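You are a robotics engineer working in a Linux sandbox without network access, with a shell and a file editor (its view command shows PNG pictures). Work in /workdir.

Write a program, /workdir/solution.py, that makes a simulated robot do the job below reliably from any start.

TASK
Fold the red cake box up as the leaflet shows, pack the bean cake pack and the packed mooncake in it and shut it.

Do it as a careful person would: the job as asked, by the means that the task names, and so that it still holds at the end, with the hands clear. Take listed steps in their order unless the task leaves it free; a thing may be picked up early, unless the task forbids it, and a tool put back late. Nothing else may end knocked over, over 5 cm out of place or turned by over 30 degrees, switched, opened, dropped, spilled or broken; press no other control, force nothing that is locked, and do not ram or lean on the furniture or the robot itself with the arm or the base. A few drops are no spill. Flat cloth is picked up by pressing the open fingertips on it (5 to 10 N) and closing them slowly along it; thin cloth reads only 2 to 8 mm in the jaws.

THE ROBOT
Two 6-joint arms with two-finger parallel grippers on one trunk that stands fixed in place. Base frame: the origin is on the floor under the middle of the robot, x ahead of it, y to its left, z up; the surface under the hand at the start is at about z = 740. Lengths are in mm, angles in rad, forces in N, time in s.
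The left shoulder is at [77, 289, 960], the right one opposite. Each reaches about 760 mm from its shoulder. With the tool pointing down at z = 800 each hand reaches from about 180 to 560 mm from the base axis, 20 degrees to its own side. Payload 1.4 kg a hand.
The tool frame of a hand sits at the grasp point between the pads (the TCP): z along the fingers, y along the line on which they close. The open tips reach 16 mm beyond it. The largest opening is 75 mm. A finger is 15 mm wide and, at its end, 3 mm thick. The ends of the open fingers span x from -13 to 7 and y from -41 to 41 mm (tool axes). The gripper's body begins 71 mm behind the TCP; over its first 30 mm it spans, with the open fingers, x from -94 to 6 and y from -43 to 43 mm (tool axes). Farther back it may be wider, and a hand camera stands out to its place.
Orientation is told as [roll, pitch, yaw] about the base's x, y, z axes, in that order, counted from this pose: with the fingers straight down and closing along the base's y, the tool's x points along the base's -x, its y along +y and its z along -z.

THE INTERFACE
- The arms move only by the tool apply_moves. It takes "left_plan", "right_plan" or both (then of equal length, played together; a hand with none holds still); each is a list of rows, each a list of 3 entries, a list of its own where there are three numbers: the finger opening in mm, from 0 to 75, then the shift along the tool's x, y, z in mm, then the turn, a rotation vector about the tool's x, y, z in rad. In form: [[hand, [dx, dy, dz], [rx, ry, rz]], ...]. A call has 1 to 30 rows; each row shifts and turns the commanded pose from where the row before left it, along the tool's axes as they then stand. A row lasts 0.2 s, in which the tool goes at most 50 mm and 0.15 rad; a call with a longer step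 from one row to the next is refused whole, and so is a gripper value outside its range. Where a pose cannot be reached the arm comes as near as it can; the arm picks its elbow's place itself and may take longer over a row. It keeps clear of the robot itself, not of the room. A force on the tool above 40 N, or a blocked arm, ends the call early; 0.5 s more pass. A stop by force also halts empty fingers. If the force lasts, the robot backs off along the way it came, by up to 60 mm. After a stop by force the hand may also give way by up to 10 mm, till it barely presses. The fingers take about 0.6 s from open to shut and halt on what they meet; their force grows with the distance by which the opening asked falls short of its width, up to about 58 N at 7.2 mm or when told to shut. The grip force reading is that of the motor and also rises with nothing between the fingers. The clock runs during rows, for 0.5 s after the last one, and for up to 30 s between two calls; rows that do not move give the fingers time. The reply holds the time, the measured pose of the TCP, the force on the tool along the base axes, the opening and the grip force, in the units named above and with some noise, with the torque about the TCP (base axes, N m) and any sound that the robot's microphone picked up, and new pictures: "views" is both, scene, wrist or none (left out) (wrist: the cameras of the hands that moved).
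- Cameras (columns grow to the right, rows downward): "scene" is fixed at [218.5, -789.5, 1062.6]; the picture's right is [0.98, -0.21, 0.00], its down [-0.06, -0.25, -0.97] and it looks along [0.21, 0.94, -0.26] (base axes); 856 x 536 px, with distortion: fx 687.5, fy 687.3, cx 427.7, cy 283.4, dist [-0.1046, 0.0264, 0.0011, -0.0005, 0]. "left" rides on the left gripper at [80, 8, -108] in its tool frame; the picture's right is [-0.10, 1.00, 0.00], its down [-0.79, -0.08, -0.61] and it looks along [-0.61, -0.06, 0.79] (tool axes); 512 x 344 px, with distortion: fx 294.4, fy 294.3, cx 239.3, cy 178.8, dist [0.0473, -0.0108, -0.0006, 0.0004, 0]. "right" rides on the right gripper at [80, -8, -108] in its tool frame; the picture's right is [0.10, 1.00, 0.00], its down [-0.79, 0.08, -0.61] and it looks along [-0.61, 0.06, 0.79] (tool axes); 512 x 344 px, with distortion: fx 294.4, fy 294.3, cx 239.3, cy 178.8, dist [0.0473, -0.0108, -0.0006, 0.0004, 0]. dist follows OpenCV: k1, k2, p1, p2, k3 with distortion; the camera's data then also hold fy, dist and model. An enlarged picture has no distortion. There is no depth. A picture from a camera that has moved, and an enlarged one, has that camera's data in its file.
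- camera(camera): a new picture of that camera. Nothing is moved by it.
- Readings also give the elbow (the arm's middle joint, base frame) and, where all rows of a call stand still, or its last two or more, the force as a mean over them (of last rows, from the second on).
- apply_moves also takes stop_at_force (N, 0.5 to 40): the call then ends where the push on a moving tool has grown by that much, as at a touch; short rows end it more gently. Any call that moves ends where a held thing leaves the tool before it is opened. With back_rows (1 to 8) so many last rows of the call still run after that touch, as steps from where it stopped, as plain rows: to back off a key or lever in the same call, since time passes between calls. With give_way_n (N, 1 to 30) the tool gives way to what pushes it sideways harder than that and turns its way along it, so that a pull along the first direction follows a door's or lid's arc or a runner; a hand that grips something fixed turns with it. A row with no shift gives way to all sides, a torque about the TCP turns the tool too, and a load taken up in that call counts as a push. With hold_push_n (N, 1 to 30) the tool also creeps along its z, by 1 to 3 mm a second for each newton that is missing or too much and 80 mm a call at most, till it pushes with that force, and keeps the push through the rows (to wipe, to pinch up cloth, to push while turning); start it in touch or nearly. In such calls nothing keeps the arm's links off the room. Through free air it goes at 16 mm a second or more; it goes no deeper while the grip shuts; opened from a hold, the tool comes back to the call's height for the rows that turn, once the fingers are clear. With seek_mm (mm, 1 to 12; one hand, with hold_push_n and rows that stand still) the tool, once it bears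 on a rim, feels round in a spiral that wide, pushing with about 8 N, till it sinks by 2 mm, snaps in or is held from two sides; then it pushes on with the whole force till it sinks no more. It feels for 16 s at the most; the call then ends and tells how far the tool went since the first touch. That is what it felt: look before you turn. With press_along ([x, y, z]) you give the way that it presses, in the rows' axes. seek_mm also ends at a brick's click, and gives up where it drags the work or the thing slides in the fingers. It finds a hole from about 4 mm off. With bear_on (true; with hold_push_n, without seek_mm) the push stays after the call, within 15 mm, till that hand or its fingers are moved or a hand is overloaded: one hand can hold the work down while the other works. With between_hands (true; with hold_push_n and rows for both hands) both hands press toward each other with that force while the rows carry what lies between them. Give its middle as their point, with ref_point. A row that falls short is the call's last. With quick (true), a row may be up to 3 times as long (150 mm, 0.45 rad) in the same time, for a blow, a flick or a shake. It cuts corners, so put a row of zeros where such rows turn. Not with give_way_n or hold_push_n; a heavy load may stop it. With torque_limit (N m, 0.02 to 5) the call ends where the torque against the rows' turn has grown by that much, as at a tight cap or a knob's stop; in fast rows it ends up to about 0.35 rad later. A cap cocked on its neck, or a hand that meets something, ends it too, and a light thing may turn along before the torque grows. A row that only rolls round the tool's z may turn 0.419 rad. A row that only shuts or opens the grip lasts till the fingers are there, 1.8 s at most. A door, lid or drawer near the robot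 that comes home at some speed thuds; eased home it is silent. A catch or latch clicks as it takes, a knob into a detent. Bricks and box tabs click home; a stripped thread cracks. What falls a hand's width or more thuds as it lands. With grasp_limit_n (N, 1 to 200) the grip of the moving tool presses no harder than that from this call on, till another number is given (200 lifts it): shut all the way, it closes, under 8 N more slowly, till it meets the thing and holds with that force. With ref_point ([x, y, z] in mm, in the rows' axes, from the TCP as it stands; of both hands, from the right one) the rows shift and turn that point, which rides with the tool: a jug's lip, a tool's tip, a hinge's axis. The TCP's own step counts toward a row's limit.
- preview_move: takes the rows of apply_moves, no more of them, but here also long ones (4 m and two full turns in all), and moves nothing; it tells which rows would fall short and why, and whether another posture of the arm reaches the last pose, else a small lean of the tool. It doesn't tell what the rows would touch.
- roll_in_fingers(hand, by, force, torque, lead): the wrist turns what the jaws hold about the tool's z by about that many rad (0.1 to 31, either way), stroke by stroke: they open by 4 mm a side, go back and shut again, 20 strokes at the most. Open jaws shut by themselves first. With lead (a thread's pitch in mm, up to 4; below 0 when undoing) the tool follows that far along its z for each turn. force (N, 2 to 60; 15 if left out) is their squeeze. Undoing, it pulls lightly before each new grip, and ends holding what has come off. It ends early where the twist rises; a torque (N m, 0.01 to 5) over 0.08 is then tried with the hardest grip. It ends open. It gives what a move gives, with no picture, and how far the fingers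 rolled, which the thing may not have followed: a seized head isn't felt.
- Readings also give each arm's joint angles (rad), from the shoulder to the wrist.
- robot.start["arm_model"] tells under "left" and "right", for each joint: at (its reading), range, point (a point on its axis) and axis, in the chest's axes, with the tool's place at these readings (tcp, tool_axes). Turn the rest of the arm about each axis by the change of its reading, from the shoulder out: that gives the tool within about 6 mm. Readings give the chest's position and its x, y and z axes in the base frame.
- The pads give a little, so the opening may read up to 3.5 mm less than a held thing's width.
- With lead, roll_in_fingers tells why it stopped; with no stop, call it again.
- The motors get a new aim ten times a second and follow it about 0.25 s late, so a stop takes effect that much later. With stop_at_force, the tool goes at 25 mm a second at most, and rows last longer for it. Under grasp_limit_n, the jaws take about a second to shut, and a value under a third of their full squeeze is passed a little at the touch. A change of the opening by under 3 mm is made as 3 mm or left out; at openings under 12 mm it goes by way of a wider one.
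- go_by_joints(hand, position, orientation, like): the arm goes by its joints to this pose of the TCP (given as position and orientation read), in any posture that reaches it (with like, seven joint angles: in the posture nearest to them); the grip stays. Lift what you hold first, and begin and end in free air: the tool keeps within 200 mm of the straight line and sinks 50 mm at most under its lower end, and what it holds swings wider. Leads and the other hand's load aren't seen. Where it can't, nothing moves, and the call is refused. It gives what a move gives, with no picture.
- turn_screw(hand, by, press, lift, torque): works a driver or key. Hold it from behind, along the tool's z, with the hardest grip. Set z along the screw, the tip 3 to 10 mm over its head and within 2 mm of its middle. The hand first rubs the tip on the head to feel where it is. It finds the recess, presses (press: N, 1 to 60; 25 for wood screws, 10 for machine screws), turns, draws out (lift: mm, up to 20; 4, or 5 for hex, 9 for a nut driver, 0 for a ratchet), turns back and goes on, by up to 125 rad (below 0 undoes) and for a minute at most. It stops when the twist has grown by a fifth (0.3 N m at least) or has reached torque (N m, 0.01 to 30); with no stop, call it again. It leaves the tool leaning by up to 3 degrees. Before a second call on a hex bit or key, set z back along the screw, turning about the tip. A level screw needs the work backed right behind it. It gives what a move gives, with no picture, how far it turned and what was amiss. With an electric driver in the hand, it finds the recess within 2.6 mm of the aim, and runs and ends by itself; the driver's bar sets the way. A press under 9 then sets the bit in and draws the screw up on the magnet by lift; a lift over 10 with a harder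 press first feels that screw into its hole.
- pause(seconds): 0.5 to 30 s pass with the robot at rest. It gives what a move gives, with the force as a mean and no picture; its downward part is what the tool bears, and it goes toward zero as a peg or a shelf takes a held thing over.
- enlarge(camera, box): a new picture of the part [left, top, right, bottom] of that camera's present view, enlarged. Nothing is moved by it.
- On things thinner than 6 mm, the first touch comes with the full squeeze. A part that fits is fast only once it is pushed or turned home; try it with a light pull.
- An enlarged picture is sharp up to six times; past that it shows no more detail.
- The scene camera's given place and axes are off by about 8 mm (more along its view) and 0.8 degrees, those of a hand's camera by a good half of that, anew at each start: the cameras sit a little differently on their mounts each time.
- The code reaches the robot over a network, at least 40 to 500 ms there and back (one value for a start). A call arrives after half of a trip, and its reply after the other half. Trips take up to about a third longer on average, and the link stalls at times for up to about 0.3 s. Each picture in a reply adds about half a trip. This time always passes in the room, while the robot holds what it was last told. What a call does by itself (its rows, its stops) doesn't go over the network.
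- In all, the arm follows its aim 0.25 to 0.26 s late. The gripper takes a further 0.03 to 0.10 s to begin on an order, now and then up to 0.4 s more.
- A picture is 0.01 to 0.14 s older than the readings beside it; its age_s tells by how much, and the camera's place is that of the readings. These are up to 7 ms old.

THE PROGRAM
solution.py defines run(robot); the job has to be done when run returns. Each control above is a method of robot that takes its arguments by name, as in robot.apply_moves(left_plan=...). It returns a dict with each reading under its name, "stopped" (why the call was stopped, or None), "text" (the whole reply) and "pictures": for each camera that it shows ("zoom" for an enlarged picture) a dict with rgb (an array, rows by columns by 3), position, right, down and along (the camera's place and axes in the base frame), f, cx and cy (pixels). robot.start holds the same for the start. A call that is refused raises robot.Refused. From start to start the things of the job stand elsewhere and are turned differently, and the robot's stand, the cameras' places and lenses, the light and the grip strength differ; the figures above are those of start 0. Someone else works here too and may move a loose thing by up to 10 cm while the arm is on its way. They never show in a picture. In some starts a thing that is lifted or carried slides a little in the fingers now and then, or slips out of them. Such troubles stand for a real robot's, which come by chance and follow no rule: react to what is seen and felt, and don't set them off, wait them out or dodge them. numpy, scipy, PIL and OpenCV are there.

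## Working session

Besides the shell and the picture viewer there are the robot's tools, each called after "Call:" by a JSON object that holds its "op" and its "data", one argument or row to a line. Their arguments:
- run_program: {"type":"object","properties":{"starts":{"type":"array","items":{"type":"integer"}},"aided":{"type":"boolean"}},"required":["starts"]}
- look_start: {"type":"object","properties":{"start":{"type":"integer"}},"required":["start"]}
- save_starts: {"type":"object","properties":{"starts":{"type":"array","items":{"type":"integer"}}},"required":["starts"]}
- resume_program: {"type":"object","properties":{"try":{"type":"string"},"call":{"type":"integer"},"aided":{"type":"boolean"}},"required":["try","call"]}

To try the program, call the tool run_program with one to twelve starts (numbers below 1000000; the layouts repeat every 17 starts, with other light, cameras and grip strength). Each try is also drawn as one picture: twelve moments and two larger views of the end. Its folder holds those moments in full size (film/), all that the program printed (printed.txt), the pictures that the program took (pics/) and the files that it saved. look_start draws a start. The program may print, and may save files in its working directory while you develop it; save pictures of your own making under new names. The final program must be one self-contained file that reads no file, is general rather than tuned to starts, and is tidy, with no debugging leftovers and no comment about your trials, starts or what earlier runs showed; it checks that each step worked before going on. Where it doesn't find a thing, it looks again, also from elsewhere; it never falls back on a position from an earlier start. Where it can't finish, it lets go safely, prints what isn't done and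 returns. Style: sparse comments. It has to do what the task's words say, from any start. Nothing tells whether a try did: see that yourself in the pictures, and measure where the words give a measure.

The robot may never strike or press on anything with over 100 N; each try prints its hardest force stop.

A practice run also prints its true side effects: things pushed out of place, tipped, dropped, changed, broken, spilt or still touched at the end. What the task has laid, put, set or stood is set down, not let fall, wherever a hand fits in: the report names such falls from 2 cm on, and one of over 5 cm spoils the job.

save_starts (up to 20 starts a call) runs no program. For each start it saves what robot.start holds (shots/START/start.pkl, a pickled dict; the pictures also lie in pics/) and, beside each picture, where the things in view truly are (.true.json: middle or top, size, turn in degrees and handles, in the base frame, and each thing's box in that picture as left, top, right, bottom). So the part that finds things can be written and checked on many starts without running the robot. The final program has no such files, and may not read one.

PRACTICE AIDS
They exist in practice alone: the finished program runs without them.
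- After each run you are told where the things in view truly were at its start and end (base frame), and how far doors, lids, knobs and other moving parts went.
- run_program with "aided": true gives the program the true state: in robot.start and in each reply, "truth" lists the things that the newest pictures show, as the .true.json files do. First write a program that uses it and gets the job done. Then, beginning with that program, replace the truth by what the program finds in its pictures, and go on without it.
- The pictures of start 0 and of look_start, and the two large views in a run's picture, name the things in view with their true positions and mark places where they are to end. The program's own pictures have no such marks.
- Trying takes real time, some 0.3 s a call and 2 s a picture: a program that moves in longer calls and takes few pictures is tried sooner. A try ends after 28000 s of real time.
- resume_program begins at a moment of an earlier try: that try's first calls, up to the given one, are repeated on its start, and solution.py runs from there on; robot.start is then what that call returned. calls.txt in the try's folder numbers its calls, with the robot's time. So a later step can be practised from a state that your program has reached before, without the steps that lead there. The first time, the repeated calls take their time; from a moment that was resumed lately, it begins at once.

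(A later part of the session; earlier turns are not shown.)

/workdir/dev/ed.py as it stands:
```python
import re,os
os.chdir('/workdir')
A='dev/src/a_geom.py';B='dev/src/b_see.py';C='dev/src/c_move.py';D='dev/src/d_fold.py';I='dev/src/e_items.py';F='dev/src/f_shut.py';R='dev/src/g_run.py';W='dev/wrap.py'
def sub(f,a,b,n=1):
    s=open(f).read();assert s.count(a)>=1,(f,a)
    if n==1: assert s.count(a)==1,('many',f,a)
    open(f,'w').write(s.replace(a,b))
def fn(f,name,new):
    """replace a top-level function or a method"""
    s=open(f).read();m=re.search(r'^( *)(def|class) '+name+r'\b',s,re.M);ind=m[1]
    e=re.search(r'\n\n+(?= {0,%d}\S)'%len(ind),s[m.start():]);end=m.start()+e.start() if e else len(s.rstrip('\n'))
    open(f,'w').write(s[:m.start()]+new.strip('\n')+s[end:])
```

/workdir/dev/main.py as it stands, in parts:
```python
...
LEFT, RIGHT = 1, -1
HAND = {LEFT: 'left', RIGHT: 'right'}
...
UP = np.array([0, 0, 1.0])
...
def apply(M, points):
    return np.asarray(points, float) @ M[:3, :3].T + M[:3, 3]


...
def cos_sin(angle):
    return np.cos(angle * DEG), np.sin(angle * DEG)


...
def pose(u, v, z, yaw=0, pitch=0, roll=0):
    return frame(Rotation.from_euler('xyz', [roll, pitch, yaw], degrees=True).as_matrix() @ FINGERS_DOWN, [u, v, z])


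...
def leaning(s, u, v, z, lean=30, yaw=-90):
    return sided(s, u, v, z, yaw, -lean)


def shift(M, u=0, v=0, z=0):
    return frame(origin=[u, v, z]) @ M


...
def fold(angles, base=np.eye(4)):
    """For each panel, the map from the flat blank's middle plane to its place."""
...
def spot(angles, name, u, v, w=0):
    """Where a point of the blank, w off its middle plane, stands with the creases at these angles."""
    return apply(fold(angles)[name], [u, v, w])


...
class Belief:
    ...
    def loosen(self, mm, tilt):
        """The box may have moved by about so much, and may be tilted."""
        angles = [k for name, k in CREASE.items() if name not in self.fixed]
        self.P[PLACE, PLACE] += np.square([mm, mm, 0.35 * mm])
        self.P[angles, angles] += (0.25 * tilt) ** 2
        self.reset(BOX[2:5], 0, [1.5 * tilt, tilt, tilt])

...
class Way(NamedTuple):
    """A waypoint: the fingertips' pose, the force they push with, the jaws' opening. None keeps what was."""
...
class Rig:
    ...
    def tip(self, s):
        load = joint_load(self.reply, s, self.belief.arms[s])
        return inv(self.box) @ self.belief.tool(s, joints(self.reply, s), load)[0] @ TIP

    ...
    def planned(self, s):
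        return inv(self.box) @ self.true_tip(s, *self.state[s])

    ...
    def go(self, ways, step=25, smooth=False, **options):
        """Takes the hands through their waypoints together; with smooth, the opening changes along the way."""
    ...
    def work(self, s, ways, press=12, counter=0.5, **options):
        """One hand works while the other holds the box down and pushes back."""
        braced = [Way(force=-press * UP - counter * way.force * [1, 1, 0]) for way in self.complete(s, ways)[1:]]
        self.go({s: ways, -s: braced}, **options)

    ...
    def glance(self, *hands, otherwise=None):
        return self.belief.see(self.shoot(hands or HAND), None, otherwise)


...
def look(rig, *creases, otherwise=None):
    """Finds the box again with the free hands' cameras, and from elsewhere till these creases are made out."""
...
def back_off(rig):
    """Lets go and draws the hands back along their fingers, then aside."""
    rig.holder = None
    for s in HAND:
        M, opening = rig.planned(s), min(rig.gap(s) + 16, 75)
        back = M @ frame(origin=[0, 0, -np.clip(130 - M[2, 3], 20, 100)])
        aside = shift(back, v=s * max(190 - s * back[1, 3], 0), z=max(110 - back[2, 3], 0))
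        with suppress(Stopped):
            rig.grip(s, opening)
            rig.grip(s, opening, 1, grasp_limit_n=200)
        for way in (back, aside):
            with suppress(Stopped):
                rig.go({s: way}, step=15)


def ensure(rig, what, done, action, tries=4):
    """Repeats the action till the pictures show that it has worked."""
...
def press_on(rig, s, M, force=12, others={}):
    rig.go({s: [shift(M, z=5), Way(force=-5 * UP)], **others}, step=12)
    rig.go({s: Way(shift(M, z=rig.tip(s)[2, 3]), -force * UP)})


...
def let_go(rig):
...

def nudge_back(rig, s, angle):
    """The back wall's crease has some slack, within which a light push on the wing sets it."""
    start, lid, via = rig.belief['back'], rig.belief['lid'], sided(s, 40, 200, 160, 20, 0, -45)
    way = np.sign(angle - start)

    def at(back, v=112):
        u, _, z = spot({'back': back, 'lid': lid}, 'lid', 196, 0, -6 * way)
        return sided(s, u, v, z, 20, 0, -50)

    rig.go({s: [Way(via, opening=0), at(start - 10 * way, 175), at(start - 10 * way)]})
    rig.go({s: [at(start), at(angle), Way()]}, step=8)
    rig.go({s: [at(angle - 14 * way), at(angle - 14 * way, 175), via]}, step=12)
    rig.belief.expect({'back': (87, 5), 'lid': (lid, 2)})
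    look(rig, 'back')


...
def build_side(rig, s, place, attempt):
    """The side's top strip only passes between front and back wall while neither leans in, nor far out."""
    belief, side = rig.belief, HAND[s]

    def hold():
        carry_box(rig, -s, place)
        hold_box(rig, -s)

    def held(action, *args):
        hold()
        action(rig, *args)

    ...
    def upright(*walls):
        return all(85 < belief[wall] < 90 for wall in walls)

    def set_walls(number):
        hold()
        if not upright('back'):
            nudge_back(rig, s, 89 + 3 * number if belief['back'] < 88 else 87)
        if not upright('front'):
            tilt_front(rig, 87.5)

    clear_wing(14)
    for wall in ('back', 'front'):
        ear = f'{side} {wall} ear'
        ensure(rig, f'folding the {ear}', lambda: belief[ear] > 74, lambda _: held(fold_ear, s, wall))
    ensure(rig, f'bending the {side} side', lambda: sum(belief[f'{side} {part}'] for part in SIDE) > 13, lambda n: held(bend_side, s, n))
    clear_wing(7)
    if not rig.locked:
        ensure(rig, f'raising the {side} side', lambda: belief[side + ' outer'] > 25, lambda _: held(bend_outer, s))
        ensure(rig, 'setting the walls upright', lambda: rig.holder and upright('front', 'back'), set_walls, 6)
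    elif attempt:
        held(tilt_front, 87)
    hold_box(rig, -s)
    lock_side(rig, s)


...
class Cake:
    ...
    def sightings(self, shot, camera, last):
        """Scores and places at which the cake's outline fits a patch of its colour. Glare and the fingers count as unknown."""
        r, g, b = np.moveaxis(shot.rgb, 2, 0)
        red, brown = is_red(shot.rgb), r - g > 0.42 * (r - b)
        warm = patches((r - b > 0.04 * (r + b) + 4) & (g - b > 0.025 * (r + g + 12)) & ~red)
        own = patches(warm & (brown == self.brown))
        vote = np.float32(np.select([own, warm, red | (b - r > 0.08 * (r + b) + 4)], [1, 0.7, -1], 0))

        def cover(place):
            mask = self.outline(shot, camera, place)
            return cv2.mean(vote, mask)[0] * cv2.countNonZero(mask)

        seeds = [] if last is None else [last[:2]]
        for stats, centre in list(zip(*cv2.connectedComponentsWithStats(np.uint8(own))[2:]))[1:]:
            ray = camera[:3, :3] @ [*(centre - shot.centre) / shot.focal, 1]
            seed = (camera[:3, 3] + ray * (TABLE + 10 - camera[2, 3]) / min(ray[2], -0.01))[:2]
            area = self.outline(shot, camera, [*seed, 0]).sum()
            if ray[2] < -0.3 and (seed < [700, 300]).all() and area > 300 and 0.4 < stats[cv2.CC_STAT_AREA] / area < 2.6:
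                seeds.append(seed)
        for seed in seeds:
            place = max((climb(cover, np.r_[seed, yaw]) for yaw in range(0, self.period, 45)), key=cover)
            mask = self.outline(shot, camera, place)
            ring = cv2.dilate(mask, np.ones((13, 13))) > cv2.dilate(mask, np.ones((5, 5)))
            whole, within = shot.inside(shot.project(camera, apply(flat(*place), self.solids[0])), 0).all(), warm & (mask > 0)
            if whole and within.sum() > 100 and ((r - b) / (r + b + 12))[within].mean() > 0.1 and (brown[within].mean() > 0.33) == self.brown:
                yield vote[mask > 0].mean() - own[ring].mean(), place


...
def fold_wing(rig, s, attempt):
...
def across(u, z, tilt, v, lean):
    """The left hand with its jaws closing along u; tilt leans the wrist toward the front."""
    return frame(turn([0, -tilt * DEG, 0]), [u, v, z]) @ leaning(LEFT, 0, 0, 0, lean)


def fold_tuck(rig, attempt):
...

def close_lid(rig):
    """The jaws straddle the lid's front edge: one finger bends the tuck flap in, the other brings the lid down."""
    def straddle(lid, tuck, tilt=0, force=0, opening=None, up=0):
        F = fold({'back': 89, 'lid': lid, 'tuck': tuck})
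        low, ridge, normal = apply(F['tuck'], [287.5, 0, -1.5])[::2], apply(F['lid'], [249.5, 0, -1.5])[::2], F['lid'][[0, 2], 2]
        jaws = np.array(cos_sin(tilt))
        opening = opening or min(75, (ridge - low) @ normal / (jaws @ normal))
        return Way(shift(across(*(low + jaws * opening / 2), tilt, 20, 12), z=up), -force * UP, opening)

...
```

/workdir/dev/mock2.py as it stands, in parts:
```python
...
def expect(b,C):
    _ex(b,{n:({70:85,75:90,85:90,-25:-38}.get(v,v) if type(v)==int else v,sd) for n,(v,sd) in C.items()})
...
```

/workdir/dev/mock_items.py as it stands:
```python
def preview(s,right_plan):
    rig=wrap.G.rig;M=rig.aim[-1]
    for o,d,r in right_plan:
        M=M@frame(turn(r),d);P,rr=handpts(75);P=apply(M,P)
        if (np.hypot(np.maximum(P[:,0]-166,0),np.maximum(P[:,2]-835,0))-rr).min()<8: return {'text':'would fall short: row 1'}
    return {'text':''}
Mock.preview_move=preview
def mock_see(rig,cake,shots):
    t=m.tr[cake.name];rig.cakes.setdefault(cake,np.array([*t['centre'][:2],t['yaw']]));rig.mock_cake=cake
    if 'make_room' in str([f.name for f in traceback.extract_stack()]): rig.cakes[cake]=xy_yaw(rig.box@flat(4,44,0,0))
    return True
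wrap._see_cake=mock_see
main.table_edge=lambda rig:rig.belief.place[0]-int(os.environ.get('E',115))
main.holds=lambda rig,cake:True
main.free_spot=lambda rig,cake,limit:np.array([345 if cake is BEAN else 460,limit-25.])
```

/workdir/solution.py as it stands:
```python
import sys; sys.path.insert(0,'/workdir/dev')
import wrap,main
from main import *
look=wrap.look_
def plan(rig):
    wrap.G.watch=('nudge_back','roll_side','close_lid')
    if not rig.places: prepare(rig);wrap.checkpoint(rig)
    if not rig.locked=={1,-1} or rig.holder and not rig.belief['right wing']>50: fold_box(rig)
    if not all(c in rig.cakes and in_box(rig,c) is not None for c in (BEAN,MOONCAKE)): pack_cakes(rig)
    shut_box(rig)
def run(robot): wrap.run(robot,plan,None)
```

View /tmp/a.png

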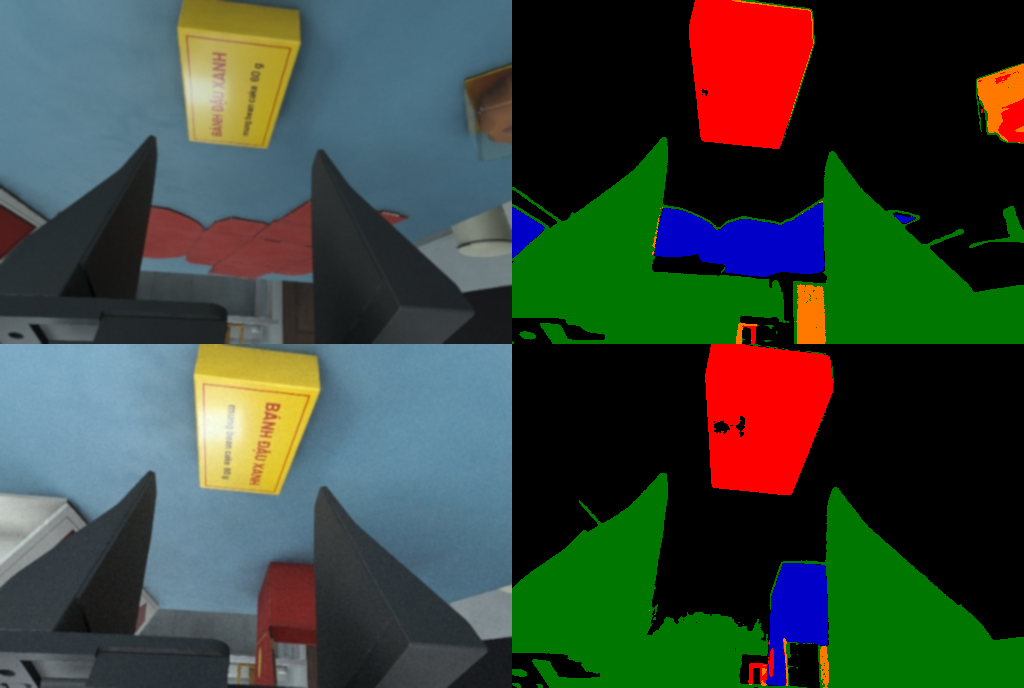

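```bash
cd /workdir; cat > /tmp/e.py <<'E'
exec(open('/workdir/dev/ed.py').read())
sub(I,"self.solids[0])), 0).all()","self.solids[0])), -18).all()")
sub(C,"-np.clip(130 - M[2, 3], 20, 100)","-np.clip(130 - M[2, 3], 20 if s * M[1, 3] > 150 else 70, 100)")
sub(D,'''def nudge_back(rig, s, angle):''','''def nudge_back(rig, s, way, angle):''')
sub(D,"    way = np.sign(angle - start)\n","")
sub(D,"    rig.go({s: [Way(via, opening=0), at(start - 10 * way, 175), at(start - 10 * way)]})\n    rig.go({s: [at(start), at(angle), Way()]}, step=8)\n    rig.go({s: [at(angle - 14 * way), at(angle - 14 * way, 175), via]}, step=12)",
"    rig.go({s: [Way(via, opening=0), at(start - 11 * way, 175), at(start - 11 * way)]})\n    rig.go({s: [at(angle), Way()]}, step=6)\n    rig.go({s: [at(angle - 10 * way), at(angle - 10 * way, 175), via]}, step=12)")
sub(D,"    belief, side = rig.belief, HAND[s]\n","    belief, side, aims = rig.belief, HAND[s], {1: 85, -1: 92}\n")
sub(D,'''    def set_walls(number):
        hold()
        if not upright('back'):
            nudge_back(rig, s, 89 + 3 * number if belief['back'] < 88 else 87)
''','''    def set_walls(_):
        hold()
        if not upright('back'):
            way = 1 if belief['back'] < 88 else -1
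            nudge_back(rig, s, way, aims[way])
            aims[way] += np.clip(88 - belief['back'], -4, 5)
''')
sub(D,"85 < belief[wall] < 90 for","85 < belief[wall] < 90.2 for")
sub(D,"        ensure(rig, 'setting the walls upright'","        with suppress(Trouble):\n            ensure(rig, 'setting the walls upright'")
s=open(F).read();s=s[:s.index('def close_lid')]+'''def straddle(lid, tuck, force=0, opening=None, tilt=0, up=0, r=38):
    """The jaws straddle the lid's front edge, with one fingertip on the tuck flap, r from its crease."""
    F = fold({'back': 89, 'lid': lid, 'tuck': tuck})
    low, ridge = apply(F['tuck'], [249.5 + r, 0, -1.5])[::2], apply(F['lid'], [249.5, 0, -1.5])[::2]
    jaws, normal = np.array(cos_sin(tilt)), F['lid'][[0, 2], 2]
    opening = opening or min(75, (ridge - low) @ normal / (jaws @ normal))
    return Way(shift(across(*(low + jaws * opening / 2), tilt, 20, 12), z=up), -force * UP, opening)


def on_lid(lid, force=0, tilt=0, up=0):
    at = spot({'back': 89, 'lid': lid}, 'lid', 219.5, 0, -1.5)[::2] - 38 * np.array(cos_sin(tilt))
    return Way(shift(across(*at, tilt, 20, 12), z=up), -force * UP, 75)


ABOVE_LID = pose(-20, 150, 290, -70, -15)


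def curl_tuck(rig, r):
    """One finger bends the tuck flap under while the other backs the lid. Gives the lid's angle."""
    def over(up, tilt=0):
        return straddle(rig.belief['lid'], rig.belief['tuck'], 0, 75, tilt, up, r).pose

    rig.go({LEFT: [Way(ABOVE_LID, opening=75), over(45, 10)]})
    rig.go({LEFT: [over(18), Way()]}, step=8)
    lag = (rig.planned(LEFT) - rig.tip(LEFT))[0, 3]
    rig.belief.loosen(5, 0.3)
    rig.glance(LEFT)
    lid, tuck = rig.belief['lid'], rig.belief['tuck']
    ways = [straddle(max(lid, least), max(tuck, angle), force, opening, r=r)
            for least, angle, force, opening in ((8, 75, 2, 75), (14, 95, 3, 75), (20, 115, 3, 58), (25, 138, 3, None))]
    rig.go({LEFT: [shift(over(12), lag), shift(over(0), lag)] + ways}, step=8, smooth=True)
    return max(lid, 25)


def crease_tuck(rig, attempt):
    """A tuck flap that has been curled once lies nearly level and bends softly."""
    lid = curl_tuck(rig, 42 + 2 * attempt)
    rig.go({LEFT: [straddle(lid - 5, 110, 0, 62), straddle(lid - 10, 85, 0, 75), straddle(lid - 12, 70, 0, 75, up=25)]}, step=10, smooth=True)
    rig.go({LEFT: [straddle(lid - 12, 70, 0, 75, up=70), ABOVE_LID]})
    rig.belief.expect({'lid': (lid - 10, 10), 'tuck': (62, 15)})
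    rig.belief.loosen(10, 0.5)
    look(rig, 'tuck', 'lid')


def press_lid(rig, ways):
    rig.go({LEFT: ways + [on_lid(80, 3), on_lid(88, 3), on_lid(90, 10)]}, step=8, smooth=True)
    rig.go({LEFT: [on_lid(90), on_lid(90, up=80)]})
    rig.belief.expect({'lid': (90, 5), 'tuck': (90, 2), 'left wing': (90, 2), 'right wing': (90, 2)})
    rig.belief.loosen(15, 0.5)
    look(rig, 'lid', otherwise={'lid': (45, 15), 'tuck': (60, 15)})


def close_lid(rig):
    """The curled tuck flap passes behind the front wall, then the rear finger brings the lid down."""
    lid = curl_tuck(rig, 39)
    ways = [straddle(max(lid, angle), tuck, 3, tilt=tilt)
            for angle, tuck, tilt in ((35, 138, 3), (45, 138, 12), (55, 138, 20), (62, 134, 24), (68, 124, 24))]
    press_lid(rig, ways + [on_lid(71, 2, 8)])


def reopen_lid(rig, attempt):
    """One hand bears on the right side while the other lifts the lid by its tuck flap."""
    hold, start, bent = leaning(RIGHT, -35, 85, 71, 42), rig.belief['lid'], rig.belief['tuck']

    def under(lid, r, below, v=50, force=0):
        u, _, z = spot({'back': 89, 'lid': lid, 'tuck': bent}, 'tuck', 249.5 + r, 0)
        c, s = cos_sin(lid)
        return Way(pose(u, v, z - below, 10, 0, -55), force * np.array([c, 0, s]), 0)

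    last = -20 - 8 * attempt
    rig.go({RIGHT: [Way(shift(hold, 0, -40, 50), opening=0), shift(hold, z=15)], LEFT: [under(start, 50, 0, 190), under(start, 50, 32, 140)]})
    press_on(rig, RIGHT, hold, 8)
    rig.go({LEFT: under(start, 50, 32)}, step=15)
    rig.work(LEFT, [under(start - 10, 42, 16, force=1)] + [under(lid, 25, 16, force=1.5) for lid in np.linspace(start - 25, last, 5)], 8, step=10)
    rig.go({LEFT: [under(0, 30, 20), under(20, 45, 30), under(30, 50, 35), under(30, 50, 35, 160)]}, step=15)
    rig.go({RIGHT: [shift(hold, z=8), shift(hold, 0, -40, 50)]})
    rig.belief.expect({'lid': (20, 15), 'tuck': (bent - 5, 10)})
    rig.belief.loosen(8, 0.5)
    look(rig, 'lid', 'tuck')


def shut_box(rig):
    belief = rig.belief

    def attempt(number):
        if belief['lid'] > 62:
            rig.go({LEFT: [Way(ABOVE_LID, opening=75), on_lid(belief['lid'], up=30)]})
            return press_lid(rig, [on_lid(belief['lid'], 1)])
        ensure(rig, 'opening the lid again', lambda: belief['lid'] < 33, lambda n: reopen_lid(rig, n))
        for s in (RIGHT, LEFT):
            ensure(rig, f'folding the {HAND[s]} wing', lambda: belief[HAND[s] + ' wing'] > 85, lambda n: fold_wing(rig, s, n))
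        ensure(rig, 'bending the tuck flap', lambda: belief['tuck'] > 35, lambda n: fold_tuck(rig, n))
        let_go(rig)
        close_lid(rig) if belief['tuck'] > 59 else crease_tuck(rig, min(number, 3))

    ensure(rig, 'shutting the lid', lambda: belief['lid'] > 80, attempt, 8)
'''
open(F,'w').write(s)
E
python3 /tmp/e.py; cat dev/mock2.py
```

```text
"""python3 dev/mock2.py START... : kinematic dry run of solution.py (new code)"""
import sys,os,pickle,json,glob,runpy,traceback; sys.path.insert(0,'/workdir/dev')
os.system('sh /workdir/dev/build.sh')
import kin,boxm,wrap,main
from main import *
src=open('/workdir/dev/mock.py').read();ns={'np':np};exec(src[src.index('def handpts'):src.index('WARN={}')],ns);handpts,parts=ns['handpts'],ns['parts']
OLD={n:wrap.short(n).replace('win','wing').replace('inn','in') for n in CREASES}
def where():
    F=[f for f in traceback.extract_stack() if f.filename.endswith('main.py') and f.name not in('<lambda>','ensure','held','go','work','send','advance','grip','press_on')]
    return ' '.join(f'{f.name}:{f.lineno}' for f in F[-2 if F[-1].name in('look','lift_edge','shove','let_go') else -1:])
def warn(k,v,big=False):
    k=(where(),k);WARN[k]=(max if big else min)(WARN.get(k,v),v)
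class Mock:
    class Refused(Exception): pass
    def __init__(s,n):
        s.start=pickle.load(open(f'/workdir/shots/{n}/start.pkl','rb'));s.K={h:kin.Kin(s.start,HAND[h]) for h in HAND};s.tr={};s.t=0
        for f in glob.glob(f'/workdir/shots/{n}/pics/*.true.json'): s.tr.update({t['name']:t for t in json.load(open(f))['things']})
    def apply_moves(s,left_plan=None,right_plan=None,**kw):
        rig=wrap.G.rig;L=dict(s.start,stopped=None,heard='click' if 'lock_side' in where() else None);s.t+=.5+.2*len(left_plan or right_plan);L['time']=s.t
        cmd=dict(rig.aim);q={h:rig.state[h][0] for h in HAND};op=dict(rig.opening)
        for i in range(len(left_plan or right_plan)):
            for h,p in ((1,left_plan),(-1,right_plan)):
                if p: cmd[h]=cmd[h]@frame(turn(p[i][2]),p[i][1]);op[h]=p[i][0];assert 0<=op[h]<=75
                P,r=handpts(op[h]);P=apply(cmd[h],P);d=(np.hypot(np.maximum(P[:,0]-166,0),np.maximum(P[:,2]-835,0))-r).min()
                if d<int(os.environ.get("B",15)) and p: warn(HAND[h][0]+' body',round(d))
                q[h]=s.K[h].ik(cmd[h],q[h],12 if i==0 else 4)[0]
            a,b=[parts(s.K[h],q[h],op[h]) for h in HAND]
            d,m,n=min((np.linalg.norm(a[m][0][:,None]-b[n][0],axis=2).min()-a[m][1]-b[n][1],m,n) for m in a for n in b)
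            if d<int(os.environ.get('D',30)): warn(m+'-'+n,round(d))
        for h,n in HAND.items():
            qq=rig.state[h][0];M=rig.belief.arms[h].tool(qq);j=np.zeros(7);j[JOINTS]=qq
            L.update({n+'_position':M[:3,3],n+'_orientation':kin.R2rpy(M[:3,:3]),n+'_joint angles':j,n+'_opening':max(op[h],getattr(rig,'mock_gap',2) if h==-1 else 2),n+'_force':np.zeros(3),n+'_wrist_torque':np.zeros(3)})
        return L
_adv=Rig.advance
def advance(rig,s,state,goal,force):
    r=_adv(rig,s,state,goal,force);M=rig.belief.arms[s].tool(r[0])@TIP;d=np.linalg.norm(turn_of(M[:3,:3].T@goal[:3,:3]))/DEG;e=np.linalg.norm(M[:3,3]-goal[:3,3])
    if d>int(os.environ.get('L',6)): warn(HAND[s][0]+' lean',round(d),1)
    if e>3: warn(HAND[s][0]+' miss',round(e),1)
    if os.environ.get('C') and not force.any():
        for (a,n),d in boxm.clear(m.K[s],r[0],rig.opening[s],rig.box,{OLD[c]:rig.belief[c] for c in CREASES}).items():
            if d<(0 if a in('tip','fing') else 6) and (n!='table' or a not in('tip','fing')): warn(f'{HAND[s][0]} {a}-{n}',round(d))
    return r
Rig.advance=advance;Rig.anchor=lambda r,s:None;Rig.shoot=lambda r,hands=HAND:[];Belief.see_fingertips=lambda b,s:None;wrap.G.mock=True;main.ARM_MEAN[:]=0
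def see(b,shots,search=None,otherwise=None):
    b.P[78:,78:]=np.eye(len(CREASES));return True
Belief.see=see
def find(b,shots): t=m.tr['red cake box'];b.x[BOX[[0,1,5]]]=*t['centre'][:2],t['yaw']+90;return True
Belief.find_blank=find
_ex=Belief.expect
def expect(b,C):
    _ex(b,{n:({70:85,75:90,85:90,-25:-38}.get(v,v) if type(v)==int else v,sd) for n,(v,sd) in C.items()})
Belief.expect=expect
if os.path.exists('/workdir/dev/mock_items.py'): exec(open('/workdir/dev/mock_items.py').read())
os.makedirs('/tmp/mock',exist_ok=True);os.chdir('/tmp/mock')
for n in sys.argv[1:]:
    WARN={};m=Mock(int(n));print('== start',n,m.tr['red cake box']['centre'])
    try: runpy.run_path('/workdir/solution.py')['run'](m)
    except Exception as e: print('FAIL',[f'{f.name}:{f.lineno}' for f in traceback.extract_tb(e.__traceback__)[3:]],repr(e))
    W={}
    for (w,k),v in WARN.items(): W.setdefault(w,[]).append(f'{k} {v}')
    for w,L in W.items(): print('!!',w,'|',', '.join(L))
```

```bash
cd /workdir; wc -l dev/src/*.py; cat dev/plan.txt
```

```text
  225 dev/src/a_geom.py
  439 dev/src/b_see.py
  225 dev/src/c_move.py
  486 dev/src/d_fold.py
  288 dev/src/e_items.py
  147 dev/src/f_shut.py
   34 dev/src/g_run.py
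 1844 total
if not rig.places: prepare(rig);wrap.checkpoint(rig)
if not rig.locked=={1,-1} or rig.holder and not rig.belief['right wing']>50: fold_box(rig)
if not all(c in rig.cakes and in_box(rig,c) is not None for c in (BEAN,MOONCAKE)): pack_cakes(rig)
shut_box(rig)
```

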